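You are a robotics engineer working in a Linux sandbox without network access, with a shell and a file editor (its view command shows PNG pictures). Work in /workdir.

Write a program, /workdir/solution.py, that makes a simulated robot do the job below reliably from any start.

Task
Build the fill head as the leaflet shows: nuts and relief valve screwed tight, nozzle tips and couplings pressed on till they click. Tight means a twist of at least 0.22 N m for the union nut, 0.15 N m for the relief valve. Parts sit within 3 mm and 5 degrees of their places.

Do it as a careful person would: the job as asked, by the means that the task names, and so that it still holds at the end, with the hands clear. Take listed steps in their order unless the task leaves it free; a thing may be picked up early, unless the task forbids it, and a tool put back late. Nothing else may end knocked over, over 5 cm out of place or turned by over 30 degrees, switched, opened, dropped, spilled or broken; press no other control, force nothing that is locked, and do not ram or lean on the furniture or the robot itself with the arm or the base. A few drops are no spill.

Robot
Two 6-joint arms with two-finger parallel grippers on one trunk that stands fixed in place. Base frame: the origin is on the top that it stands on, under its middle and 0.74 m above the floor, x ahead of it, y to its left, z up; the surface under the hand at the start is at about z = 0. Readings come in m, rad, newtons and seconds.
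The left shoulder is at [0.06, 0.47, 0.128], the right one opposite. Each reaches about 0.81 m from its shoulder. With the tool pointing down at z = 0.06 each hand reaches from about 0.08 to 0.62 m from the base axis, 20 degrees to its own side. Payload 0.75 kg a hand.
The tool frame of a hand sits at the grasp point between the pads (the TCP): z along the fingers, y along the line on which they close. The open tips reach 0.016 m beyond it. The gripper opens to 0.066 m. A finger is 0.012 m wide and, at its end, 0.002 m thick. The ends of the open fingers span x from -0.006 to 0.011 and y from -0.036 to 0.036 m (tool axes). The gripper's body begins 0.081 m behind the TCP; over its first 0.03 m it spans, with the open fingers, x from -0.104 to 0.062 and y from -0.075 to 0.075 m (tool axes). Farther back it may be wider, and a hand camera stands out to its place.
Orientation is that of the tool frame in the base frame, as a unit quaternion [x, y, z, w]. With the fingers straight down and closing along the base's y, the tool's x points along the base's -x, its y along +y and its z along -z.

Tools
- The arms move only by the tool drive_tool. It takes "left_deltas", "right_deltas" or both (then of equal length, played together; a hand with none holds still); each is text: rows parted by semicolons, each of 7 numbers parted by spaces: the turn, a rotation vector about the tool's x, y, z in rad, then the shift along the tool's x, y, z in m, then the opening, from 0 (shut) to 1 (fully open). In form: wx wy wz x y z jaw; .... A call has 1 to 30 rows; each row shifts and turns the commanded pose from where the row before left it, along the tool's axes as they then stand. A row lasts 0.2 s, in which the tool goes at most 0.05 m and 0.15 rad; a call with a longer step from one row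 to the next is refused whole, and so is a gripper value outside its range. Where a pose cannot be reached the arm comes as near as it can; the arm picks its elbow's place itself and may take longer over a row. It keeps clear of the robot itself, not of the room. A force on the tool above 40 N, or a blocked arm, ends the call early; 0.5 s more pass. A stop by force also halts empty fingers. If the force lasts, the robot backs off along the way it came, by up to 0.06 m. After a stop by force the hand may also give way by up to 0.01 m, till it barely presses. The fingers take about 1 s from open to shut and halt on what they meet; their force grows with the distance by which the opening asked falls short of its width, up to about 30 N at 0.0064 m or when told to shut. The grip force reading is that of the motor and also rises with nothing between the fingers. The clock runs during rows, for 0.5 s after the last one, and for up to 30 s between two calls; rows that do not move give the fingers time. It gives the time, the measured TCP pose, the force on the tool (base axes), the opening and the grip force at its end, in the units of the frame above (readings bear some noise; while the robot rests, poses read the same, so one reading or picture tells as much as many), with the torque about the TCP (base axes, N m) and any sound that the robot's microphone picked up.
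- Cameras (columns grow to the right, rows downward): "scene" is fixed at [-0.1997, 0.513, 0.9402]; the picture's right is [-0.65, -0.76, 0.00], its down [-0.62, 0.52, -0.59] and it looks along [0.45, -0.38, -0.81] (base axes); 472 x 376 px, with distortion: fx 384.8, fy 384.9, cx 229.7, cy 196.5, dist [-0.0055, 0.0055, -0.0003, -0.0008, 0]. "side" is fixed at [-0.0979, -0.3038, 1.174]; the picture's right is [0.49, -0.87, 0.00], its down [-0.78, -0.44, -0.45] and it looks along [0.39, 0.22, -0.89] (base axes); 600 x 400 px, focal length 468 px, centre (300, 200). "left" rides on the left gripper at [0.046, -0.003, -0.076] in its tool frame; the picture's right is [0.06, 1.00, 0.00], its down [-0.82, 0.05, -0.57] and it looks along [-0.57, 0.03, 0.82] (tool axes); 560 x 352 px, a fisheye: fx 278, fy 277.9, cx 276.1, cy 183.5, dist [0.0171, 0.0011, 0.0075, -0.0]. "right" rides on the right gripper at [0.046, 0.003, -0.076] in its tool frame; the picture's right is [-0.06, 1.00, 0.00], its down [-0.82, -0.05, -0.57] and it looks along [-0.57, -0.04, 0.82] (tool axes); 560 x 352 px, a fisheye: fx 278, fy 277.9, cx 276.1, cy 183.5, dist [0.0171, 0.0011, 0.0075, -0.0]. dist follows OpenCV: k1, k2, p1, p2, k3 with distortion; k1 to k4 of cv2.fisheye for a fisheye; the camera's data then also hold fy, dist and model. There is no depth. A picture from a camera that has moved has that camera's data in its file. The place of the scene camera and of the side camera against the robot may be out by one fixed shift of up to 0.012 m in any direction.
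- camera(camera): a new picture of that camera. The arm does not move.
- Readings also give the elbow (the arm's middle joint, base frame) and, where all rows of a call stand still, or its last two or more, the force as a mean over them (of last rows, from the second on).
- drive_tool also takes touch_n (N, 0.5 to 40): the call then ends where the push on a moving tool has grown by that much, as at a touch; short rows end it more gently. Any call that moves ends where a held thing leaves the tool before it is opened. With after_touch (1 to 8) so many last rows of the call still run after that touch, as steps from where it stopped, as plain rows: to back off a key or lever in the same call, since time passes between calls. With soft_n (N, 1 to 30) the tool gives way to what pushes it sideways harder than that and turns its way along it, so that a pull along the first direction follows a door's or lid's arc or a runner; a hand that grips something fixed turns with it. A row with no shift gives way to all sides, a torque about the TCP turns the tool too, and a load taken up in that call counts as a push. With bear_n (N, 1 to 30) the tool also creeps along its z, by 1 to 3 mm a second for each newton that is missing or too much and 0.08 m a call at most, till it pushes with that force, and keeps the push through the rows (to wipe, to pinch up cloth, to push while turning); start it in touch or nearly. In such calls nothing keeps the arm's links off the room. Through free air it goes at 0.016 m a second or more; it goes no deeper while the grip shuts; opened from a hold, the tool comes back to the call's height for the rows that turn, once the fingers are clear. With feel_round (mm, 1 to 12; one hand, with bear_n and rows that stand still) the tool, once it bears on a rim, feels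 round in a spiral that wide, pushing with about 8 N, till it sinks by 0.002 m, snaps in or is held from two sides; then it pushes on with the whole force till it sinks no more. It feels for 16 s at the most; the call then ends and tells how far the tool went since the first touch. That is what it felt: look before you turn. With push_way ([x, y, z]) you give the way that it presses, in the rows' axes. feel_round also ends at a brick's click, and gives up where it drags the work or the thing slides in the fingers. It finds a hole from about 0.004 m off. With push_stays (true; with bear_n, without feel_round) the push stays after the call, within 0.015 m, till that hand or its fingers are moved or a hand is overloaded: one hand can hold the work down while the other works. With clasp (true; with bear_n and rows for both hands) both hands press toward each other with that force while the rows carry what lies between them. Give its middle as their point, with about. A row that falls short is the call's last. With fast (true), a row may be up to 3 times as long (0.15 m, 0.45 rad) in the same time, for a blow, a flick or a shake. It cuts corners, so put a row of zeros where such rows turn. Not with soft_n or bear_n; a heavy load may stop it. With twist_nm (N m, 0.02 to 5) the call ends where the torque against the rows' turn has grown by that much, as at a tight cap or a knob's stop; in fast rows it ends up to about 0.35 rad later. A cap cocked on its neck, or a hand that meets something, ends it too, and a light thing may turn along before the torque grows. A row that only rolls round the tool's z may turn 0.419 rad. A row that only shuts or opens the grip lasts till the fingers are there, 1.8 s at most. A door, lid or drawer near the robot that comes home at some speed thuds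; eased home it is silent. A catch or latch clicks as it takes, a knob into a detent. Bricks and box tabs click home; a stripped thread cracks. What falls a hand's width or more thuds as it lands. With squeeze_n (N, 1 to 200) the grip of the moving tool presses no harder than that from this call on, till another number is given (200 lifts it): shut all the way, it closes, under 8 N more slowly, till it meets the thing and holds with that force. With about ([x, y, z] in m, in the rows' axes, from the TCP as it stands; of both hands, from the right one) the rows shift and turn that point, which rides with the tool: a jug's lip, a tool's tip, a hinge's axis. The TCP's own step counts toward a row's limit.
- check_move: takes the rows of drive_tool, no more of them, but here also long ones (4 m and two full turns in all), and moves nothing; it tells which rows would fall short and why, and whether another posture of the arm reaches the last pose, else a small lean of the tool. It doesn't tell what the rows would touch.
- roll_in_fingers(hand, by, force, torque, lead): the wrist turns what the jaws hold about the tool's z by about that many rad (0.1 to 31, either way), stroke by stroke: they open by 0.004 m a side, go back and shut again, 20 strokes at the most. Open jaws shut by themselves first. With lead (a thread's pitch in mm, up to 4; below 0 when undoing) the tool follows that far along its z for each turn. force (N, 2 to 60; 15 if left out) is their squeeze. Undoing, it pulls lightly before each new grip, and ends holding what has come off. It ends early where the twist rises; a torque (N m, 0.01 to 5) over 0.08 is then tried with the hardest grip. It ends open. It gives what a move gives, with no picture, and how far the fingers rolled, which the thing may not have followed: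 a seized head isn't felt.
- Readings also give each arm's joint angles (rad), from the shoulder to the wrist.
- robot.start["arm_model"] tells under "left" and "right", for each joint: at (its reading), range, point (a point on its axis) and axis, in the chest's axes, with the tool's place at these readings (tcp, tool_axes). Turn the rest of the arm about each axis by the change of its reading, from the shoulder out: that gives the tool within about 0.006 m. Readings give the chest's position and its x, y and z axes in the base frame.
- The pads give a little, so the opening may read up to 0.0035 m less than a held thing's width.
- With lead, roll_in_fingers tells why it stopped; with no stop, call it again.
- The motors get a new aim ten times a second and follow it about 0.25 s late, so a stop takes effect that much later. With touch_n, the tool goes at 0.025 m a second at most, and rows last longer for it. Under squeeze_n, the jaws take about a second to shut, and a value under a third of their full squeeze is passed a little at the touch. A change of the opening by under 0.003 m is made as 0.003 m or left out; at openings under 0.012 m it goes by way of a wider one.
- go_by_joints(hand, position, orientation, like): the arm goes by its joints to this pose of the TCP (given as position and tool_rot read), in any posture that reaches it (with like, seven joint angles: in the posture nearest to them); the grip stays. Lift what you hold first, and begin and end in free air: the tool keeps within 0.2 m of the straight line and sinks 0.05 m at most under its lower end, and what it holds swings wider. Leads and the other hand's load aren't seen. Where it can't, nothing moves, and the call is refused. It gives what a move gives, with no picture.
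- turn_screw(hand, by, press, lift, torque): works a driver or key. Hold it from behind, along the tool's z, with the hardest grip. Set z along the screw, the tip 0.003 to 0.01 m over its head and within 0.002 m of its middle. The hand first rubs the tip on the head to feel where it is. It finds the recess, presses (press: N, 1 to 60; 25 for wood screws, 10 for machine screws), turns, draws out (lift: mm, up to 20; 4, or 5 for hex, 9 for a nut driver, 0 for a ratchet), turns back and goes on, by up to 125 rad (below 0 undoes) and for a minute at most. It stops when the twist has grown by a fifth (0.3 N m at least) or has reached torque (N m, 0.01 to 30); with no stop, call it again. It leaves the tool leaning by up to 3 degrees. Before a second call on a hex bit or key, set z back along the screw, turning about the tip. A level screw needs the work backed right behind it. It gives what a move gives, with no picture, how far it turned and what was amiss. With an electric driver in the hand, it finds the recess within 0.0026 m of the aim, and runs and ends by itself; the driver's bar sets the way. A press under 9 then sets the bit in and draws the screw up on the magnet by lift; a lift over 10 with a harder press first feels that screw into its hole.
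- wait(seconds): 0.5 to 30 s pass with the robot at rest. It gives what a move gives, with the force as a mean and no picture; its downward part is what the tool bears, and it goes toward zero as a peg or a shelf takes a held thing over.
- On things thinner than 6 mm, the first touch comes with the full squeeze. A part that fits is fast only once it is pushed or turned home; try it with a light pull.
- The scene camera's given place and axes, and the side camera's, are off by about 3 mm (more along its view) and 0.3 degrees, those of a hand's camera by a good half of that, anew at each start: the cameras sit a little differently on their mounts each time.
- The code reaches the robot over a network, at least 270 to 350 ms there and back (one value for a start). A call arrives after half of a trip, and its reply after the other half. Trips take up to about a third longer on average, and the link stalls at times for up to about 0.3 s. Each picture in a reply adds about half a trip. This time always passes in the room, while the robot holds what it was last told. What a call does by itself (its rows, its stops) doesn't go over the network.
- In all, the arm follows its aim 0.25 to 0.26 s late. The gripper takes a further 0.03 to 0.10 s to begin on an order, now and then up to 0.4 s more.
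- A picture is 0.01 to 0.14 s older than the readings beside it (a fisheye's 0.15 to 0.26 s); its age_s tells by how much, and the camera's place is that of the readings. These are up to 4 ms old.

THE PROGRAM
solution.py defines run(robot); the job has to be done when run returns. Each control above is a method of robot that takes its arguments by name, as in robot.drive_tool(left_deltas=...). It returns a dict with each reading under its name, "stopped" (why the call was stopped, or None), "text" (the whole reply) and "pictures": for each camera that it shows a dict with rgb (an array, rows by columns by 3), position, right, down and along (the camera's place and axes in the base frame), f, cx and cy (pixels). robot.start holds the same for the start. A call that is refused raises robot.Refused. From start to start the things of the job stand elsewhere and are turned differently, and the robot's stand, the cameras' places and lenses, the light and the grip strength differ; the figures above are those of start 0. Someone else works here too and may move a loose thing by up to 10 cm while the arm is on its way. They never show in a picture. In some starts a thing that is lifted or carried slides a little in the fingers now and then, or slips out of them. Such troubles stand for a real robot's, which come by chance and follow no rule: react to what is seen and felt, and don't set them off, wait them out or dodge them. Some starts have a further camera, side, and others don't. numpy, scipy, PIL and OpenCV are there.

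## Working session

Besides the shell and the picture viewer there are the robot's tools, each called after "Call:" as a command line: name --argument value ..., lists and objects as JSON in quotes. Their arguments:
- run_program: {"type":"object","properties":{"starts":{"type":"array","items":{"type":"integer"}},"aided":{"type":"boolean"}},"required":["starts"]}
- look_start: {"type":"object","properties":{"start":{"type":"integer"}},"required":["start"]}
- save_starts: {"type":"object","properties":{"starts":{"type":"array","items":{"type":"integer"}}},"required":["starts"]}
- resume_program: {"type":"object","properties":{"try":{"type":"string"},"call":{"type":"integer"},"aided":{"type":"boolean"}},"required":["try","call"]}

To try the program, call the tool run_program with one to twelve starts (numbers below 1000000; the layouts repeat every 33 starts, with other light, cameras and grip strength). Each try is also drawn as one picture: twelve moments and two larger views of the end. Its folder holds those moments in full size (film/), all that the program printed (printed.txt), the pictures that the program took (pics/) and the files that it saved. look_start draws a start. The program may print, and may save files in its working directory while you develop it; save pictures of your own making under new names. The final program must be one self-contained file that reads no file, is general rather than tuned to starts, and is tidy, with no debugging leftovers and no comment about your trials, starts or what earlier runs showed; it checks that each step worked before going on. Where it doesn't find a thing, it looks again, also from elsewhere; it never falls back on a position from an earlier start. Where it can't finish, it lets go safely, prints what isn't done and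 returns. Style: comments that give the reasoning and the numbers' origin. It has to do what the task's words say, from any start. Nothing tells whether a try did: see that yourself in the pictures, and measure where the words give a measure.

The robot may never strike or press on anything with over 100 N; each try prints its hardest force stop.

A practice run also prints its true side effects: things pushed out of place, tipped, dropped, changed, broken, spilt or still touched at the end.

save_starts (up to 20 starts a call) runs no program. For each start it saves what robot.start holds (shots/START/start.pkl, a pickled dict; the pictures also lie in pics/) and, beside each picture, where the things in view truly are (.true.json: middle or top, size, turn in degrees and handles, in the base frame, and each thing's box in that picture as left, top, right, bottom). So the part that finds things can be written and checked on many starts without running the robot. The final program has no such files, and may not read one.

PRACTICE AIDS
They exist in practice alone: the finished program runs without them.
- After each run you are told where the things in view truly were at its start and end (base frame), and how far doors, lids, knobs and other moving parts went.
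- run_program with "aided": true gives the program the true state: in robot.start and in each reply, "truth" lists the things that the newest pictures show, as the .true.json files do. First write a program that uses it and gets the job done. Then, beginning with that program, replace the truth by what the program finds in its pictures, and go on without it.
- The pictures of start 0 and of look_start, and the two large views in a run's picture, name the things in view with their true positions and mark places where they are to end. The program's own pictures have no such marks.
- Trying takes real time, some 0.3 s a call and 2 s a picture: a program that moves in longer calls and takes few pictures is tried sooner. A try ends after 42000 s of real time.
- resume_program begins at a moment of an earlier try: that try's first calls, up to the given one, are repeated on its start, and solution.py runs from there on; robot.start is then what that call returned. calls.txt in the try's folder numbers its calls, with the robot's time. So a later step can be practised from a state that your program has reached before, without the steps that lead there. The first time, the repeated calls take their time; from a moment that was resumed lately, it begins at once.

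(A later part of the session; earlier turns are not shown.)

```bash
cd /workdir && cat src/65_fitting.py src/70_job.py
```

```text
# --------------------------------------------------------------------------
# Screwing and pressing.
# --------------------------------------------------------------------------

# Spins about a seat: a stroke goes from first to last, and at entry the hand comes and goes.
Swing = namedtuple("Swing", "arm grip first last entry opening")


class Fitter(Hands):
    def turned(self, seat, grip, spin, height):
        """The tool's pose with this grip on a seat's part, at this spin and this height over the seat."""
        return self.seat_pose(seat, height) @ frame(rot_z(spin)) @ invert(grip)

    def swing(self, seat):
        """The longest clockwise stroke that a hand can make round a seat at ease.

        The palm would meet a tube's top, so a nut is gripped aslant, and the next tubes end the stroke.
        """
        kind, space, swings = seat.kind, Space(self.bodies([seat.part])), []
        opening, spins = kind.girth + 8 * MM, np.radians(np.arange(0, 720, 3))
        for arm, lean in product(self.arms, [0] if kind is VALVE else np.radians([-52, -45, -37, -30, 45, 52])):
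            # Straight over a part and on the tool's own axis, the roll joint alone turns it.
            grip = shifted(grip_for(kind, Style(lean))[0], -PAD * X * (lean == 0))

            def clear(spin, height):
                q = arm.joints_for(self.turned(seat, grip, spin, height), False)
                return q is not None and strain(q) < 2 and space.gaps(arm, q, opening).min() > 3.5 * MM

            free = np.tile([clear(spin, 0) and clear(spin, seat.rest) for spin in spins[:len(spins) // 2]], 2)
            labels, count = label(free)
            for run in (spins[labels == k + 1] for k in range(count)):
                inside_out = sorted(run, key=lambda spin: abs(spin - run.mean()))
                entry = next((spin for spin in inside_out
                              if all(clear(spin, h) for h in np.linspace(0, seat.entry + 10 * MM, 5))), None)
                if entry is not None:
                    worst = max(strain(arm.joints_for(self.turned(seat, grip, spin, 0), False)) for spin in run)
                    swings.append((np.ptp(run) / (1 + worst), Swing(arm, grip, run[-1], run[0], entry, opening)))
        if not swings:
            raise Trouble("no hand can turn the " + seat.name)
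        return max(swings, key=lambda each: each[0])[1]

    def stroke(self, seat, swing, end, height, shut, row=0.13, **options):
        """Swing the hand round the seat to this spin, gripping or open, by this angle a row. Gives the angle."""
        arm, middle = swing.arm, (swing.first + swing.last) / 2

        def spin():
            return middle + wrap(heading((arm.tool(arm.aim) @ swing.grip)[:3, 0]) - middle)

        start = spin()
        path = [arm.joints_for(self.turned(seat, swing.grip, each, height))
                for each in np.linspace(start, end, 2 + int(abs(end - start) / row))[1:]]
        arm.jaw = 0 if shut else swing.opening / FULL_OPENING
        arm.follow([q for q in path if q is not None], free=not shut, squeeze_n=FULL_SQUEEZE, **options)
        return start - spin()

    def screw(self, seat):
        """Turn the part stroke by stroke until it is down on its seat and resists with its twist and more."""
        swing = self.swing(seat)
        arm, height = swing.arm, seat.rest
        self.open_to(arm, swing.opening)
        self.go_to(arm, self.turned(seat, swing.grip, swing.entry, seat.entry + 10 * MM))
        for level in (height + 15 * MM, height):
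            self.sight_manifold(arm)
            self.glide(arm, self.turned(seat, swing.grip, swing.entry, level))
        turned, seen_at, met, tight = 0, -np.inf, False, False
        try:
            while not tight:
                self.stroke(seat, swing, swing.first, height, False)
                if turned - seen_at > 2 or met:
                    height, seen_at = np.clip(self.gauge(arm, seat), 0, seat.rest), turned
                # Both threads take three turns and a bit; five leave room for slipping.
                if turned > 5 * 2 * np.pi:
                    raise Trouble("the " + seat.name + " doesn't get tight")
                arm.home_in(self.turned(seat, swing.grip, swing.first, height), PAD, 1.5 * MM)
                # After a stop at speed the hand swings back and may loosen the part, so the last strokes creep.
                # They fit in one call, since each call counts the twist from its own start.
                end, row = (max(swing.last, swing.first - 0.65), 0.025) if met else (swing.last, 0.13)
                angle = self.stroke(seat, swing, end, height - 1 * MM, True, row, twist_nm=seat.twist + 0.04)
                resisted = "torque" in (arm.reply["stopped"] or "")
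                # A tight part stops such a stroke at once.
                turned, met, tight = turned + angle, met or resisted, met and resisted and angle < 0.4
            # The stop is only good to about 0.1 N m. For a margin the stroke goes on till the pads slip, at about 0.5 N m.
            self.stroke(seat, swing, end, height - 1 * MM, True, 0.05)
        finally:
            self.stroke(seat, swing, swing.entry, height, False)
        self.back_out(arm)

    def clicked(self):
        """Whether a click has been heard since a part was last brought to its seat."""
        return any(arm.clicked for arm in self.arms)

    def push(self, arm, home, point):
        """Press down with a point of the tool, harder and harder, till the part has clicked and is home.

        home is the tool's pose with the part seated. The joints are sent ahead by what they will
        give, so the push stays straight; it ends at the robot's own stop of 40 N.
        """
        enough, start, lasting = 42, arm.miss(home, point), np.zeros(2)
        for force in range(6, 43, 3):
            miss, q = arm.miss(home, point), arm.joints_for(shifted(arm.tool(), -1 * MM * Z))
            if self.clicked():      # the click comes up to 3 mm short of home
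                enough = min(enough, max(force + 3, 24))
            if force > enough or q is None or miss[2] > 3 * MM:
                break
            # A drift would cock the part. Shoulder and elbow stick under load, so it is undone by a force, not by a new aim.
            give, drift = arm.yielding(q, point), (miss - start)[:2]
            lasting = np.clip(lasting + 0.6 * drift, -6 * MM, 6 * MM)
            sideways = np.linalg.solve((give.T * STIFFNESS @ give)[:2, :2], drift + lasting)
            # A joint's friction acts against the load while the part sticks, and against the way down once it moves.
            arm.aim, arm.direction = q, (np.sign(q - arm.q) - np.sign(give[:, 2])) / 2
            if not arm.follow([q], free=False, load=give @ np.r_[sideways, -force]):
                break
        self.glide(arm, shifted(home, -arm.miss(home, point)[2] * Z), free=False)

    def best_hold(self, seat, rise, lean_cost=0):
        """The best hold on a seat's part from which the hand can rise this far; another one next time."""
        station = self.seat_station(seat, Space(self.bodies([seat.part])), rise)
        holds = [hold for how in product(self.arms, STYLES) if (hold := station.hold(*how))]
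        if not holds:
            raise Trouble("no hand can get at the " + seat.name)
        hold = min(holds, key=lambda hold: hold.cost + lean_cost * abs(hold.style.lean))
        self.failures[seat.kind, hold.arm, hold.style] += 0.2
        return hold

    def press(self, seat):
        """Press a part home with the fingertips on its shoulder, where they can't slide off it."""
        kind, tips = seat.kind, PAD + 6 * MM * Z
        hold = self.best_hold(seat, seat.rest + kind.length - kind.waist + 24 * MM, 10)
        arm, home = hold.arm, shifted(hold.tool, self.seat_pose(seat, kind.shoulder)[:3, 3] - apply(hold.tool, tips))
        near = shifted(home, (seat.rest + kind.length - kind.shoulder + 3 * MM) * Z)
        self.open_to(arm, hold.opening)
        self.go_to(arm, shifted(near, 15 * MM * Z))
        # The fingers are drawn together only up here: lower down they would pinch the part.
        self.open_to(arm, 12 * MM)
        for _ in range(2):
            self.sight_manifold(arm)
            self.glide(arm, near)
        arm.home_in(near, tips)
        self.glide(arm, shifted(home, seat.rest * Z), step=7 * MM, free=False)
        self.push(arm, home, tips)
        self.back_out(arm)
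        if self.clicked():
            seat.part.pose = self.seat_pose(seat)
        if not self.inspect(seat):
            raise Trouble("the " + seat.name + " has come off")

    def straighten(self, seat):
        """Grip a part that has clicked askew and push it again: the pads set it upright."""
        rise = seat.entry + 30 * MM
        hold = self.best_hold(seat, rise, 10)
        arm = hold.arm
        self.open_to(arm, hold.opening)
        self.go_to(arm, shifted(hold.tool, rise * Z))
        for height in (10 * MM, 3 * MM):
            self.sight_manifold(arm)
            self.glide(arm, shifted(hold.tool, height * Z))
        arm.home_in(shifted(hold.tool, 3 * MM * Z), PAD)
        self.glide(arm, hold.tool, free=False)
        arm.set_jaw(0, squeeze_n=FULL_SQUEEZE)
        self.push(arm, arm.tool(), PAD)
        arm.set_jaw(hold.opening)
        self.glide(arm, shifted(hold.tool, 10 * MM * Z))
        self.gauge(arm, seat)
        self.back_out(arm)

    def perched(self, seat, view):
        """A list of the part, if any, that this picture shows stuck on top of what it should go on."""
        covariance, fits = spread(0.15, 0.15, 0.01, 1.5 * MM, 1.5 * MM, 3 * MM), []
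        # It hangs on the very top or on the shoulder below a tube's spigot.
        for depth, tilt, azimuth in product((2 * MM, 12 * MM), (0.25, 0.55), np.arange(6) * np.pi / 3):
            pose = self.seat_pose(seat, max(seat.entry - depth, seat.rest)) @ frame(rot_z(azimuth) @ rot_y(tilt))
            fits.append(Fit(view, invert(view.pose) @ pose, covariance, seat.kind.edges))
        best = max(fits, key=lambda fit: fit.quality)
        pose = view.pose @ best.pose
        askew = pose[2, 2] < np.cos(0.15) or (pose - self.seat_pose(seat, seat.rest))[2, 3] > 20 * MM
        seen = best.matched >= 20 and best.quality > 0.55
        return [Part(seat.kind, pose, "loose", seat.brought.shade)] if askew and seen else []

    def inspect(self, seat):
        """Whether a look from close by shows a part on this seat."""
        rise = seat.entry + 30 * MM
        hold = self.best_hold(seat, rise)
        seat.part = seat.part or Part(seat.kind, self.seat_pose(seat, seat.rest), "fitted", seat.brought.shade)
        self.open_to(hold.arm, hold.opening)
        self.go_to(hold.arm, shifted(hold.tool, rise * Z))
        view = self.sight_manifold(hold.arm)
        self.glide(hold.arm, shifted(hold.tool, 10 * MM * Z))
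        try:
            self.gauge(hold.arm, seat)
        except Trouble:
            seat.part.state, seat.part = "lost", None
            self.parts += self.perched(seat, view) if seat.kind is not TUBE else []
        self.back_out(hold.arm)
        if seat.part and seat.part not in self.parts:
            self.parts.append(seat.part)
        return seat.part is not None
# --------------------------------------------------------------------------
# The job.
# --------------------------------------------------------------------------

class Job(Fitter):
    ATTEMPTS = 8

    def get_ready(self):
        for arm in self.arms:
            arm.synchronise()
        for arm in self.arms:
            self.park(self.other(arm))
            self.calibrate(arm)
        self.survey()

    def bring(self, seat):
        """Bring a part to the seat, planning anew wherever it has been set down on the way."""
        for _ in range(8):
            part, (_, start, take, goal, give) = self.next_leg(seat)
            try:
                self.take(part, take, start.rise)
                if goal.seat is seat:
                    return self.fit(give, goal)
                self.put_down(give, goal)
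            except Trouble:
                self.failures[part.shape, take.arm, take.style] += 1
                raise
        raise Trouble("the " + seat.kind.name + " gets no nearer to its seat")

    def fit(self, hold, station):
        arm, seat = hold.arm, station.seat
        for each in self.arms:
            each.clicked = False
        self.insert(hold, station)
        if seat.pressed:
            self.push(arm, self.over(hold, 0), arm.grip[:3, 3])
        seat.part = self.let_go(hold, "fitted")
        if seat.pressed:    # the pads may have slid down the part, and would hide it
            seat.part.pose = self.seat_pose(seat, seat.rest * (not self.clicked()))
            self.glide(arm, self.over(hold, 10 * MM))
        self.gauge(arm, seat)
        self.back_out(arm)

    def sits(self, seat, share):
        """Whether a part was gauged within this share of the task's 3 mm and 5 degrees."""
        return self.seat_height(seat) < share * 3 * MM and seat.part.pose[2, 2] > np.cos(share * np.radians(5))

    def make_fast(self, seat):
        """Do what the first push has left undone."""
        if not self.clicked() or self.seat_height(seat) > 1.5 * MM:
            self.press(seat)
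        # Short of its click a part stands 2.5 mm high or more; if it is right down, the click went unheard.
        if not (self.clicked() or self.sits(seat, 0.3)):
            # It has jammed, where more force seldom helps, so it is taken off and put on anew.
            seat.part.state, seat.part = "loose", None
            self.bring(seat)
            if not self.clicked():
                raise Trouble("the " + seat.name + " doesn't click")
        if not self.sits(seat, 0.5):
            self.straighten(seat)

    def step(self, seat):
        if not seat.part:
            self.bring(seat)
        if seat.twist:
            self.screw(seat)
        if seat.pressed:
            self.make_fast(seat)
        # The gauge is good to about 0.5 mm and 1 degree.
        if not self.sits(seat, 0.7):
            raise Trouble("the " + seat.name + " stands too high or askew")
        seat.part.pose, seat.done = self.seat_pose(seat), True

    def clear_hands(self):
        """Get both hands out of the work and empty, setting down what they hold."""
        for arm in self.arms:
            self.back_out(arm)
            if arm.held:
                style = arm.style if arm.style.share else Style(np.arctan2(arm.grip[0, 2], -arm.grip[2, 2]))
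                stops = self.stops(arm.held, Space(self.bodies([arm.held])), [*arm.held.shape.rests, 0])
                stops = (stop for stop in stops if stop.hold(arm, style))
                # A place that has come to nothing is passed over the next time.
                stop = next(islice(stops, self.failures[arm.held], None), None)
                self.failures[arm.held] += 1
                if not stop:
                    raise Trouble("no place to set the " + arm.held.shape.name + " down")
                self.put_down(stop.hold(arm, style), stop)

    def recover(self, seat):
        """Find out how things stand after a step has gone wrong."""
        self.clear_hands()
        self.gone += [part for part in self.parts if part.state == "lost"]
        self.parts = [part for part in self.parts if part.state != "lost"]
        if not (seat.brought and (seat.part or seat.kind in self.missing()) and self.inspect(seat)):
            seat.brought = None
            self.survey()

    def assemble(self):
        for seat in self.seats:
            for attempt in range(self.ATTEMPTS):
                try:
                    if attempt:
                        self.recover(seat)
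                    self.step(seat)
                    break
                except Trouble as trouble:
                    print(f"{seat.name}: {trouble}")
            else:
                return

    def release(self, arm):
        """With no place to bring a part to, lower it where the hand is till it bears, and let go."""
        if arm.held:
            tool = arm.above = arm.tool()
            lowest = apply(tool @ arm.grip, arm.held.shape.skin)[:, 2].min()
            hold = Hold(0, arm, arm.style, arm.grip, shifted(tool, -lowest * Z), arm.width, arm.width + 8 * MM)
            self.sink(hold, 0)
            self.let_go(hold, "lost")

    def finish(self):
        for attempt in range(4):
            try:
                for arm in self.arms if attempt > 1 else ():
                    self.release(arm)
                self.clear_hands()
                for arm in self.arms:
                    self.park(arm)
                return
            except (Trouble, self.robot.Refused) as trouble:
                print(trouble)


def run(robot):
    job = Job(robot)
    try:
        job.get_ready()
        job.assemble()
    except (Trouble, robot.Refused) as trouble:
        print(trouble)
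    job.finish()
    left = [seat.name for seat in job.seats if not seat.done]
    print("Not done: " + ", ".join(left) if left else "The fill head is complete.")
```

```bash
cd /workdir && cat x_dev.py | head -150; cat x_e.py; ls runs | tail -20
```

```text
import pickle, time, os, glob, traceback
np.set_printoptions(linewidth=200, suppress=True, precision=1)
LOG, MOVES, TR = [], [], open('trace.txt', 'w', buffering=1)
def tr(*a): print(*a, file=TR)
def keep(view, arm, tag, **more):
    LOG.append(dict(tag=tag, side=arm.side, file=os.path.abspath('views/%04d.png' % len(LOG)), pose=view.pose, mount=view.mount,
                    width=arm.width, focal=view.focal, centre=view.centre, bend=view.bend, q=arm.q, n=arm.robot.n, tint=getattr(arm, 'table_tint', None),
                    kind=arm.held and arm.held.shape.name, grip=getattr(arm, 'grip', None), fits=[], **more))
    os.makedirs('views', exist_ok=True); cv2.imwrite(LOG[-1]['file'], view.rgb.astype(np.uint8))
    view.entry = LOG[-1]; view.index = len(LOG) - 1
class Proxy:
    def __init__(self, robot, n=0): self.r, self.n, self.start, self.Refused = robot, n, robot.start, robot.Refused
    def __getattr__(self, name):
        f = getattr(self.r, name)
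        def call(**k):
            self.n += 1
            return f(**k)
        return call
def checkpoint(cell, tag):
    cell.ck = 1
    names = {id(v): k for k, v in globals().items() if isinstance(v, (type, Turned, Box, Hull)) or type(v).__name__ == 'Kind'}
    class P(pickle.Pickler):
        def persistent_id(self, o): return 'ROBOT' if isinstance(o, Proxy) else names.get(id(o))
    with open('ck_%04d_%s.pkl' % (cell.robot.n, tag.replace(' ', '_')), 'wb') as f: P(f).dump(cell)
    tr('=== checkpoint', cell.robot.n, tag)
def restore(robot, run, n):
    robot.n = n
    class U(pickle.Unpickler):
        def persistent_load(self, k): return robot if k == 'ROBOT' else globals()[k]
    c = U(open(glob.glob('/workdir/runs/%s/ck_%04d_*' % (run, n))[0], 'rb')).load()
    c.__class__ = globals().get('Job', Fitter)
    if not hasattr(c, 'seats'): c.seats = leaflet_steps()
    for s, new in zip(c.seats, leaflet_steps()): s.__dict__.update({k: v for k, v in new.__dict__.items() if k not in ('part', 'done', 'brought', 'clicked') or k not in s.__dict__})
    for a in c.arms:
        a.jaw_sent = a.jaw
        for k, v in dict(thrust=0, above=None, opening=FULL_OPENING, clicked=False, grip=None, style=Style(0)).items(): a.__dict__.setdefault(k, v)
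    c.failures = Counter()
    for k, v in dict(gone=[], failures=Counter(), rng=np.random.default_rng(0)).items(): c.__dict__.setdefault(k, v)
    for p in c.parts: p.state = p.state.replace('racked', 'loose')
    for s in c.seats: s.done = s.done or bool(s.part and 'ck' not in c.__dict__)
    return c
def dump(cell):
    pickle.dump(dict(log=LOG, manifold=cell.manifold, moves=MOVES), open('log.pkl', 'wb'))
def extra(r):
    return ' '.join(l for l in r['text'].split('\n') if not l.startswith(('t:', 'left_', 'right_', 'chest', 'left joints', 'right joints')))[:700]
_send = Arm.send
def _logged_send(self, commands, **k):
    q0, c0 = self.q, self.command; ok = None
    try: ok = _send(self, commands, **k)
    finally: _log_move(self, q0, c0, ok)
    return ok
def _log_move(self, q0, c0, ok):
    t = self.tool()[:3, 3]
    MOVES.append(dict(side=self.side, q0=q0, c0=c0, q=self.q, c=self.command, aim=self.aim, d=self.direction, n=self.robot.n, w=self.width, ok=ok))
    tr('  %d %.0fs %s' % (self.robot.n, self.reply['t'], self.side[0]), np.round(t * 1e3).astype(int), 'off', (t - self.tool(self.aim)[:3, 3]) * 1e3, 'w%.1f g%.0f F' % (self.width * 1e3, self.reply[self.side + '_grip_force']), np.round(self.reply.get(self.side + '_mean force', self.reply[self.side + '_force'])).astype(int), 'Mz %.2f' % self.reply[self.side + '_moment'][2], extra(self.reply))
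Arm.send = _logged_send
_look = Arm.look
def _logged_look(self):
    v = _look(self); keep(v, self, ''); return v
Arm.look = _logged_look
_fit = Fit.__init__
def _logged_fit(self, view, *a, **k):
    _fit(self, view, *a, **k)
    import sys; who = sys._getframe(1).f_code.co_qualname.replace('.<locals>.<genexpr>', '').split('.')[-1]
    if hasattr(view, 'entry'):
        view.entry['fits'].append((who, getattr(self, 'samples', None), self.guess, self.pose))
        if Fit.quiet is not None: return Fit.quiet.append(self)
        d = view.pose[:3, :3] @ (self.pose - self.guess)[:3]
        tr('    v%d %s n%d sh%.2f q%.2f' % (view.index, who, self.matched, self.share, self.quality), 'd', d[:, 3] * 1e3, 'ax', np.degrees(d[:, 2]))
Fit.__init__ = _logged_fit
_held = Hands.sight_held
def _logged_held(self, arm, view, *a):
    g = arm.grip.copy(); Fit.quiet = []; _held(self, arm, view, *a); f = Fit.quiet; Fit.quiet = None
    pad = apply(invert(g), PAD)
    tr('    v%d held n%d q%.2f/%.2f' % (view.index, f[0].matched, f[0].quality, f[1].quality), *(['pad', (apply(arm.grip, pad) - PAD) * 1e3, 'lean %.1f' % np.degrees(to_twist(arm.grip @ invert(g))[1])] if (g != arm.grip).any() else []), 'SLID' * int(f[1].quality > f[0].quality + 0.15))
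Hands.sight_held = _logged_held; Fit.quiet = None

_gauge = Hands.gauge
def _logged_gauge(self, arm, seat, *a):
    h = _gauge(self, arm, seat, *a); p = seat.part.pose
    tr('GAUGE', seat.name, (p - self.seat_pose(seat))[:3, 3] * 1e3, 'ax', np.degrees(p[:2, 2])); return h
Hands.gauge = _logged_gauge

def lean_of(h): return '%d' % round(np.degrees(h.style.lean)) + ('/%d/%.1f' % (np.degrees(h.style.skew), h.style.share) if h.style.share else '')
def wrap_method(cls, name, before=None, after=None):
    f = getattr(cls, name)
    def g(self, *a, **k):
        if before: before(self, *a, **k)
        r = f(self, *a, **k)
        if after: after(self, r, *a, **k)
        return r
    setattr(cls, name, g)
import resource
def stamp(c): return '%d %.0fs cpu %.0f mem %d' % (c.robot.n, max(a.reply['t'] for a in c.arms), time.process_time(), resource.getrusage(resource.RUSAGE_SELF).ru_maxrss / 1024)
def show_stock(c, r, views, least):
    tr('STOCK', stamp(c), 'views %d..%d' % (views[0].index, views[-1].index), 'missing', [k.name for k in c.missing()], 'rack', len(c.rack), 'leaflet', len(c.leaflet))
    for p in c.parts:
        if p.state != 'fitted': tr('   part', p.shape.name, np.round(p.middle() * 1e3), 'tilt %.0f shade %.2f' % (np.degrees(np.arccos(p.pose[2, 2].clip(-1, 1))), p.shade))
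def show_way(c, way, part, seat):
    tr('WAY', seat.name, np.round(part.middle() * 1e3), 'NONE' if not way else ' > '.join('%s%s(%.1f+%.1f)' % (l.take.arm.side[0], lean_of(l.take), l.take.cost, l.give.cost) for l in way))
def show_swing(c, s, seat): tr('SWING', s.arm.side, 'lean %.0f' % np.degrees(np.arctan2(s.grip[0, 2], -s.grip[2, 2])), np.degrees([s.first, s.last, s.entry]))
def step_done(c, r, seat):
    tr('DONE', seat.name, stamp(c)); checkpoint(c, seat.name); dump(c)
wrap_method(Job, 'take_stock', after=show_stock)
wrap_method(Job, 'way', after=show_way)
wrap_method(Job, 'removal', after=lambda c, r, p, at: tr('WAY removal', p.shape.name, np.round(p.middle() * 1e3), r and (r.take.arm.side, lean_of(r.take), '%.1f' % r.take.cost, np.round(r.goal.pose[:2, 3] * 1e3))))
wrap_method(Arm, 'allows', after=lambda a, r, path: tr('    ask', r, '%.0f' % (min(map(a.berth, path)) * 1e3)))
wrap_method(Job, 'swing', after=show_swing)
wrap_method(Job, 'step', after=step_done)
wrap_method(Job, 'get_ready', after=lambda c, r: (checkpoint(c, 'survey'), dump(c)))
wrap_method(Job, 'recover', before=lambda c, seat: checkpoint(c, 'trouble'))
wrap_method(Job, 'push', after=lambda c, r, *a: tr('PUSH clicked', c.clicked()))
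wrap_method(Job, 'inspect', after=lambda c, r, *a: tr('INSPECT', r))
wrap_method(Job, 'sink', after=lambda c, r, hold, h, *a: tr('SINK', hold.arm.held.shape.name, '%.1f of %.1f F%.0f' % (c.height(hold) * 1e3, h * 1e3, hold.arm.thrust)))
wrap_method(Job, 'straighten', before=lambda c, *a: tr('STRAIGHTEN'))
JOBS = []
wrap_method(Job, '__init__', after=lambda c, r, robot: JOBS.append(c))
_trouble = Trouble.__init__
def _logged_trouble(self, text):
    import sys; f = sys._getframe(1); names = []
    while f and len(names) < 9:
        if f.f_code.co_name not in ('g', '_logged_send', '_logged_gauge'): names.append(f.f_code.co_name)
        f = f.f_back
    _trouble(self, text); tr('TROUBLE', text, '<', ' '.join(names[:5]))
Trouble.__init__ = _logged_trouble
_run = run
def run(robot):
    try: _run(Proxy(robot))
    finally: dump(JOBS[0])
def resumed(robot, run, n, seats=None, recover=False):
    job = restore(Proxy(robot), run, n); everything = job.seats
    try:
        todo = [job.seats[i] for i in seats] if seats else [s for s in job.seats if not s.done]
        for seat in todo:
            for attempt in range(4):
                try:
                    if attempt or recover: job.recover(seat); recover = False
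                    job.step(seat); break
                except Trouble as e: print(seat.name, e)
            else: break
        job.finish()
    finally: dump(job)
def run(robot): resumed(robot, '059_start86', 111, [0], recover=True)
060_start86
061_start132
061_start89
061_start90
061_start91
061_start92
061_start93
061_start94
061_start97
062_start90
062_start91
062_start97
063_start100
063_start101
063_start103
063_start110
063_start124
063_start130
063_start95
063_start96
```

```bash
cd /workdir && cat runs/063_start95/printed.txt | cut -c1-250 && sed -n 1525,1570p runs/063_start95/calls.txt | cut -c1-160 && wc -l runs/063_start95/calls.txt
```

```text
nozzle tip 3: the nozzle tip is not where it was
nozzle tip 2: the nozzle tip lies another way round
grey coupling on GAS: stopped on the way: stopped in row 30 (right hand): the held thing left the tool; the commanded pose is now the measured one
grey coupling on GAS: the coupling lies another way round
grey coupling on GAS: the coupling lies another way round
grey coupling on GAS: there is no coupling that a hand can bring
grey coupling on GAS: the fingers didn't close on the coupling
grey coupling on GAS: the fingers didn't close on the coupling
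grey coupling on GAS: there is no coupling that a hand can bring
grey coupling on GAS: the coupling is not where it was
Not done: grey coupling on GAS, black coupling on BEER
1525 3138.6 s camera
1526 3140.9 s drive_tool
1527 3141.2 s camera
1528 3145.7 s drive_tool
1529 3146.0 s camera
1530 3150.3 s drive_tool
1531 3150.7 s camera
1532 3152.6 s drive_tool
1533 3152.9 s camera
1534 3157.4 s drive_tool
1535 3157.7 s camera
1536 3162.2 s drive_tool
1537 3162.5 s camera
1538 3165.2 s drive_tool
1539 3165.4 s camera
1540 3170.3 s drive_tool
1541 3170.6 s camera
1542 3175.0 s drive_tool
1543 3175.3 s camera
1544 3178.5 s drive_tool
1545 3201.1 s drive_tool
1546 3201.4 s camera
1547 3206.2 s drive_tool
1548 3206.5 s camera
1549 3211.3 s drive_tool
1550 3211.6 s camera
1551 3213.8 s drive_tool
1552 3214.1 s camera
1553 3218.7 s drive_tool
1554 3219.0 s camera
1555 3223.8 s drive_tool
1556 3224.1 s camera
1557 3227.3 s drive_tool
1558 3227.6 s camera
1559 3232.0 s drive_tool
1560 3232.3 s camera
1561 3236.7 s drive_tool
1562 3237.0 s camera
1563 3238.8 s drive_tool
1564 3239.1 s camera
1565 3243.7 s drive_tool
1566 3244.1 s camera
1567 3248.4 s drive_tool
1568 3248.8 s camera
1569 3252.0 s drive_tool
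1570 3252.3 s camera
2920 runs/063_start95/calls.txt
```

```bash
cd /workdir && cat src/50_cell.py
```

```text
# --------------------------------------------------------------------------
# The work cell: what stands where, and looking at it.
# --------------------------------------------------------------------------

# The line of sight (tool axes) through the middle of the picture's part above the fingers.
SIGHT = unit(np.array([-0.3, 0, 0.95]))
# The tallest loose things, the tubes in their rack, stay below this.
UNSEEN_HEIGHT = 135 * MM
# Above that height, the leaflet leans back behind this wall.
UNSEEN_LEAFLET = Box((500, -550, 0), (510, 550, 270))
# A thing is there if it shows with this clarity; the bare table gives about half of it.
CLEAR = 0.3


def table_tint(view):
    """The tint of the bare table, which fills most of a picture taken from high up."""
    tint = view.tint()[(view.free > 0) & (view.rgb[..., 1] > 40)]
    tint = tint[tint[:, 1] > -0.1]
    return np.median(tint[tint[:, 0] > np.percentile(tint[:, 0], 90) - 0.1], 0)


class Cell:
    def __init__(self, robot):
        self.robot = robot
        self.arms = [Arm(robot, "left"), Arm(robot, "right")]
        self.manifold = None
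        self.plate, self.parts, self.rack, self.seats = [], [], [], leaflet_steps()
        self.gone = []      # parts that turned out not to be where they were thought to be
        # Until the table has been surveyed, tubes may stand anywhere and the leaflet anywhere behind.
        self.floor, self.rng = UNSEEN_HEIGHT, np.random.default_rng(0)
        self.leaflet = [Body(UNSEEN_LEAFLET, frame())]

    def bodies(self, without=()):
        stand = [Body(shape, frame(at=(arm.shoulder + arm.state[arm.BASE]) * [1, 1, 0]))
                 for arm in self.arms for shape in (ARM_BASE, BASE_BOX)]
        return [b for b in [Body(POLE, frame())] + stand + self.plate + self.rack + self.leaflet + self.parts
                if b not in without]

    def other(self, arm):
        return self.arms[arm is self.arms[0]]

    def space(self, arm, without=()):
        upper, fore, _, tool = self.other(arm).links(self.other(arm).q)
        limbs = [Body(shape, pose) for shape, pose in zip(LIMBS, (upper, fore, tool))]
        return Space(self.bodies([arm.held, *without]) + limbs, self.floor)

    def travel(self, arm, goal):
        arm.above = None
        load = arm.held and Hull(apply(arm.grip, arm.held.shape.skin))
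        path = self.space(arm).route(arm, goal, max(arm.width, arm.jaw * FULL_OPENING), load, self.rng)
        if not arm.follow(path):
            raise Trouble("stopped on the way: " + arm.reply["stopped"])

    def viewpoint(self, arm, target, azimuth, tilt, distance):
        """The joints at which the hand camera has the target in the free part of its picture."""
        turn = tool_turn(azimuth, tilt)
        return arm.joints_for(frame(turn, target - turn @ (distance * SIGHT + arm.given_mount[:3, 3])), False)

    # ---- the manifold, and the arms' errors

    def find_manifold(self, view):
        """Its place in a plan of the picture: a grey rectangle of its size with table beside it."""
        step = 4 * MM
        x, y = np.meshgrid(np.arange(0.1, 0.48, step), np.arange(-0.45, 0.45, step), indexing="ij")
        uv = view.pixels(np.stack([x, y, 0 * x + PLATE_TOP], -1))
        grey = sample(view.foreign().astype(np.float32), uv) * (sample(view.rgb, uv)[..., 0] > 55)
        vote = ((2 * grey - 1) * view.shows(uv)).astype(np.float32)
        size = np.round((PLATE.high - PLATE.low)[1::-1] / step).astype(int)
        inner, outer = (cv2.boxFilter(vote, -1, tuple(size + k), normalize=False) for k in (0, 12))
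        score = (2 * inner - outer) / size.prod()
        best = np.unravel_index(score.argmax(), score.shape)
        return frame(at=(x[best], y[best], 0)) if score[best] > 0.85 else None

    def landmarks(self, arm):
        """The edges of the manifold and of the tubes that stand in it, as far as nothing hides them."""
        if arm.held:
            arm.held.pose = arm.tool() @ arm.grip
        near = [b for b in self.bodies(self.plate[:6] + self.leaflet) if norm(b.pose[:2, 3] - self.manifold[:2, 3]) < 0.3]
        sources = [unhidden(manifold_edges, self.manifold, near)]
        for seat in self.seats:
            if seat.kind is TUBE and seat.part:
                sources.append(unhidden(lambda eye, at=seat.place: moved_edges(frame(at=at), TUBE.edges(eye - at)[::2]),
                                        self.manifold, [body for body in near if body is not seat.part] + self.plate[:1]))
        return lambda eye: np.vstack([source(eye) for source in sources])

    def sight_manifold(self, arm, view=None):
        """Take a picture and correct the arm's model by where the manifold shows in it."""
        view = view or arm.look()
        sensitivity = arm.sensitivity(self.manifold)
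        covariance = sensitivity @ arm.covariance @ sensitivity.T + spread(*[3e-4] * 3, *[0.1 * MM] * 3)
        fit = Fit(view, invert(view.pose) @ self.manifold, covariance, self.landmarks(arm))
        view.fixed = fit.matched >= 25 and fit.share > 0.6 and fit.surprise() < 5
        if view.fixed:
            arm.learn(sensitivity, fit)
            view.pose, view.mount = arm.tool() @ arm.mount(), arm.mount()
        return view

    def sight_loose(self, arm, part, shift):
        """Find a part near where it is thought to rest. Its known height also corrects the arm's model."""
        view = self.sight_manifold(arm)
        near = [body for body in self.bodies([part]) if body.distance(part.middle()[None])[0] < 0.12]

        def fit_of(guess):
            sensitivity = arm.sensitivity(guess.pose)
            covariance = sensitivity @ arm.covariance @ sensitivity.T + guess.doubt(shift)
            return Fit(view, invert(view.pose) @ guess.pose, covariance, unhidden(guess.edges, guess.pose, near))

        # Only from close by does the wide hole of a nut or a tip tell its foot from its top for sure.
        kind, fit = part.shape, fit_of(part)
        rivals = [part.turned_over()] if kind in (NUT, TIP) else []
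        if fit.quality < 0.55:
            rivals += [Part(kind, kind.resting(*attitude, part.middle())) for attitude in kind.attitudes(12, True)]
        rival = max(map(fit_of, rivals), key=lambda each: each.quality, default=fit)
        if rival.matched >= 20 and rival.quality > max(fit.quality + 0.15, 0.55):
            part.pose = view.pose @ rival.pose
            raise Trouble("the " + kind.name + " lies another way round")
        if fit.matched < 10 or max(fit.quality, fit.share - 0.1) < CLEAR:
            part.state = "lost"
            raise Trouble("the " + kind.name + " is not where it was")
        arm.learn(arm.sensitivity(part.pose), fit)
        part.pose = arm.tool() @ arm.mount() @ fit.pose

    def place_manifold(self, pose):
        self.manifold = pose
        pieces = [(PLATE, 0 * Z), (BRACKETS, 0 * Z), *((PORT, place) for place in PORT_PLACES),
                  (POST, BEER_PLACE), (STUD, STUD_PLACE), (POST, GAS_PLACE)]
        self.plate = [Body(shape, shifted(pose, place)) for shape, place in pieces]

    def calibrate(self, arm):
        """Look at the manifold from high up in postures that differ as much as they can."""
        rng, space, first = self.rng, self.space(arm), self.manifold is None
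        if first:
            # The manifold is put where the first picture has it; the base's place takes up the error.
            arm.covariance[arm.BASE, arm.BASE] += spread(0.03, 0.03, 0)
        postures = []
        while len(postures) < 60:
            target = (0.3 * X if first else self.manifold[:3, 3]) + [0, rng.uniform(-0.05, 0.15) * arm.sign, PLATE_TOP]
            q = self.viewpoint(arm, target, rng.uniform(-np.pi, np.pi), rng.uniform(-0.7, 0.7), rng.uniform(0.2, 0.34))
            if q is not None and abs(q[5]) < 2.2 and abs(q[3]) < 1.3 and space.gaps(arm, q, FULL_OPENING).min() >= space.FAR:
                postures.append(q)
        postures.sort(key=lambda q: -(arm.forward(q) @ arm.given_mount)[2, 3] + 0.3 * arm.forward(q)[2, 2])
        done, tints, mounted = [], [], False
        while len(done) < 7:
            if len(postures) < 44:
                raise Trouble("the " + arm.side + " hand's camera doesn't make out the manifold")
            q = postures.pop(0)
            self.travel(arm, q)
            view = arm.look()
            mounted = mounted or arm.learn_mount(view)
            tints.append(table_tint(view))
            arm.table_tint = view.table_tint = np.median(tints, 0)
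            if self.manifold is None and (pose := self.find_manifold(view)) is not None:
                self.place_manifold(pose)
            if self.manifold is not None and self.sight_manifold(arm, view).fixed:
                done.append(q)
                postures.sort(key=lambda p: -norm((p - np.array(done)) * [2, 1, 1, 1, 1, 0.4]).min())
        # Put the room's origin back where the robot has its own, as well as the arms so far tell.
        calibrated = [arm] if first else self.arms
        error = np.mean([each.state[each.BASE] for each in calibrated], 0) * [1, 1, 0]
        for each in calibrated:
            each.state[each.BASE] -= error
        self.place_manifold(shifted(self.manifold, -error))

    def park(self, arm):
        q = arm.joints_for(frame(tool_turn(0.5 * arm.sign, 0), (0.3, 0.6 * arm.sign, 0.27)))
        if abs(q - arm.q).max() > 0.1:
            self.travel(arm, q)

    # ---- the loose things

    def survey_postures(self, arm, scatter):
        """High over the arm's half of the table, with the camera turned all ways."""
        stations, space = [(0.24, 0.20), (0.38, 0.16), (0.42, 0.36), (0.41, 0.56), (0.28, 0.62), (0.28, 0.40)], self.space(arm)
        for k, (x, y) in enumerate(stations):
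            at = np.array([x, y * arm.sign, 0.23]) + scatter * self.rng.uniform(-1, 1, 3) * [0.05, 0.1, 0]
            for roll in np.array([-2.1, 0, 2.1])[::(-1) ** k] + scatter * self.rng.uniform(-0.7, 0.7):
                for tilt in (-0.15, 0, 0.15):
                    q = arm.joints_for(frame(tool_turn(heading(at - arm.shoulder) + roll, tilt), at))
                    if q is not None and space.gaps(arm, q, FULL_OPENING).min() > 20 * MM:
                        yield q
                        break

    def missing(self):
        """The kinds of part of which fewer are known than the leaflet needs."""
        return list(Counter(seat.kind for seat in self.seats) - Counter(part.shape for part in self.parts))

    def survey(self):
        """Look the table over; while things are missing, again from other places, and heeding fainter signs."""
        for arm in self.arms:
            self.park(arm)
        views, self.floor = [], UNSEEN_HEIGHT
        try:
            for attempt, least in enumerate((0.44, 0.37, CLEAR)):
                for arm in self.arms:
                    arm.jaw = 1.0
                    for q in self.survey_postures(arm, attempt > 0):
                        self.travel(arm, q)
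                        views.append(self.sight_manifold(arm))
                    self.park(arm)
                self.take_stock(views, least)
                if not self.missing() and self.leaflet[0].shape is not UNSEEN_LEAFLET:
                    break
        finally:
            self.floor = 0.0

    def take_stock(self, views, least):
        """Keep what is still seen in its place, and look for the rest where the table isn't bare."""
        self.rack = [rack for rack in self.rack if clarity(rack, views, self.bodies(), 1.5 * MM) > CLEAR]
        self.parts = [part for part in self.parts if part.state == "fitted"
                      or part.state == "loose" and clarity(part, views, self.bodies(), 1.5 * MM) > least]
        known = self.bodies(self.leaflet)
        plan, found = Plan(views, known), []
        # The rack is the narrowest thing that is wider than a bell.
        for blob in plan.blobs(55 * MM):
            pose, length, width = plan.rectangle(blob)
            if 0.39 < length < 0.48 and 0.5 < pose[0, 3] < 0.8 and width > 0.08:
                turn = rot_z((heading(pose[:3, 1]) + np.pi / 2) % np.pi - np.pi / 2)
                foot = frame(turn, pose[:3, 3] - turn[:, 0] * width / 2)
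                self.leaflet = [Body(LEAFLET_FOOT, foot), Body(LEAFLET, foot @ frame(rot_y(LEAFLET_LEAN)))]
                plan.strike(pose, length, width)
            elif abs(length - 0.195) < 0.02 and abs(width - 0.067) < 0.015 and plan.apart(blob):
                self.rack = [Rack(pose)]
                clarity(self.rack[0], views, known, 3 * MM)
                plan.strike(pose, length, width)
        for blob in plan.blobs(6 * MM):
            if plan.rectangle(blob)[1] < 0.13 and plan.apart(blob):
                found += identify(plan, blob, self.missing(), views, known)
        # Tubes stand in the rack or in ports; an empty port looks a little like a tube from above.
        holes = [(apply(rack.pose, place), 0) for rack, place in product(self.rack, RACK_PLACES)]
        holes += [(apply(self.manifold, seat.place), 0.1) for seat in self.seats if seat.kind is TUBE and not seat.part]
        for place, likeness in holes:
            tube = Part(TUBE, frame(at=place))
            found.append((clarity(tube, views, known + self.rack, 1 * MM) - likeness, tube))
        self.admit(found, views, 0.44)
        for kind in self.missing():
            for value, part in Rummage(plan, views, self.bodies(), self.plate[:2] + self.rack).find(kind):
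                # What has misled once will look the same again.
                misled = sum(gone.shape is kind and norm(gone.middle() - part.middle()) < 20 * MM for gone in self.gone)
                found.append((value - 0.05 * misled, part))
        self.admit(found, views, least)

    def admit(self, found, views, least):
        """Take in the clearest of these parts, as many as are missing; no two can be in one place."""
        for value, part in sorted(found, key=lambda each: -each[0]):
            vacant = (all(body.distance(part.middle()[None]) > 3 * MM for body in self.bodies())
                      and all(part.distance(other.middle()[None]) > 3 * MM for other in self.parts))
            reach = min(norm((part.middle() - arm.shoulder)[:2]) for arm in self.arms)
            if value > least and vacant and 0.12 < reach < 0.68 and part.middle()[0] > -0.05 and part.shape in self.missing():
                part.shade = shade_of(part, views)
                self.parts.append(part)
```

```bash
cd /workdir && cat near.py && ls runs/063_start95/pics | wc -l && ls runs/063_start95/pics | grep png | sed -n 1,5p && sed -n 1440,1526p runs/063_start95/calls.txt | awk '{printf "%s:%s:%s ", $1,$2,substr($4,1,1)}'; ls v | head -30
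```

```text
# near.py RUN_START first last: the close (low) pictures between two calls
import sys,glob,cv2,numpy as np,os,json
d='runs/'+sys.argv[1]; num=lambda p:int(os.path.basename(p).split('_')[0]); P=sorted(glob.glob(d+'/pics/*.png'),key=num)
P=[p for p in P if int(sys.argv[2])<=num(p)<=int(sys.argv[3]) and json.load(open(p[:-3]+'json'))['position'][2]<0.26]
ims=[]
for p in P[:16]:
    im=cv2.imread(p); cv2.putText(im,os.path.basename(p),(5,345),0,.6,(0,255,255),2); ims.append(im)
print([num(p) for p in P]); ims+=[0*ims[0]]*(-len(ims)%3)
cv2.imwrite('v/m.png',np.vstack([np.hstack(ims[i:i+3]) for i in range(0,len(ims),3)]))
1850
000_left.png
000_right.png
000_scene.png
000_side.png
006_left.png
1440:2956.4:d 1441:2958.0:d 1442:2958.3:c 1443:2959.8:d 1444:2960.2:c 1445:2962.6:d 1446:2964.0:d 1447:2965.2:d 1448:2966.4:d 1449:2967.7:d 1450:2968.9:d 1451:2970.1:d 1452:2971.3:d 1453:2972.6:d 1454:2973.8:d 1455:2975.0:d 1456:2976.2:d 1457:2977.4:d 1458:2978.7:d 1459:2980.1:d 1460:2982.4:d 1461:2983.8:d 1462:2984.1:c 1463:2985.9:d 1464:2993.8:d 1465:3000.9:d 1466:3001.2:c 1467:3003.7:d 1468:3003.9:c 1469:3008.7:d 1470:3013.8:d 1471:3020.7:d 1472:3021.0:c 1473:3025.8:d 1474:3026.2:c 1475:3031.0:d 1476:3031.3:c 1477:3033.7:d 1478:3034.1:c 1479:3038.4:d 1480:3038.8:c 1481:3043.6:d 1482:3043.9:c 1483:3046.5:d 1484:3046.9:c 1485:3051.3:d 1486:3051.6:c 1487:3056.4:d 1488:3056.8:c 1489:3058.9:d 1490:3059.3:c 1491:3063.7:d 1492:3064.0:c 1493:3068.3:d 1494:3068.7:c 1495:3070.7:d 1496:3071.0:c 1497:3075.3:d 1498:3075.7:c 1499:3080.0:d 1500:3080.3:c 1501:3082.9:d 1502:3083.2:c 1503:3087.6:d 1504:3087.9:c 1505:3092.3:d 1506:3092.6:c 1507:3098.0:d 1508:3101.9:d 1509:3102.2:c 1510:3107.0:d 1511:3107.3:c 1512:3112.2:d 1513:3112.4:c 1514:3114.8:d 1515:3115.1:c 1516:3119.9:d 1517:3120.3:c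 1518:3125.1:d 1519:3125.4:c 1520:3128.0:d 1521:3128.3:c 1522:3133.2:d 1523:3133.4:c 1524:3138.3:d 1525:3138.6:c 1526:3140.9:d a.txt
b.txt
bench_A.pkl
bench_B.pkl
bench_C.pkl
bench_D.pkl
bench_m2.pkl
bench_m3.pkl
bench_u2.pkl
bench_u3.pkl
end063.png
held.pkl
m.png
m1.png
m2.png
m_bell.png
m_coupling.png
m_nut.png
m_tip.png
m_valve.png
o2
oldlib.py
p.png
probe2.pkl
s91_keep.png
s_89.png
s_90.png
s_91.png
s_93.png
s_95.png
```

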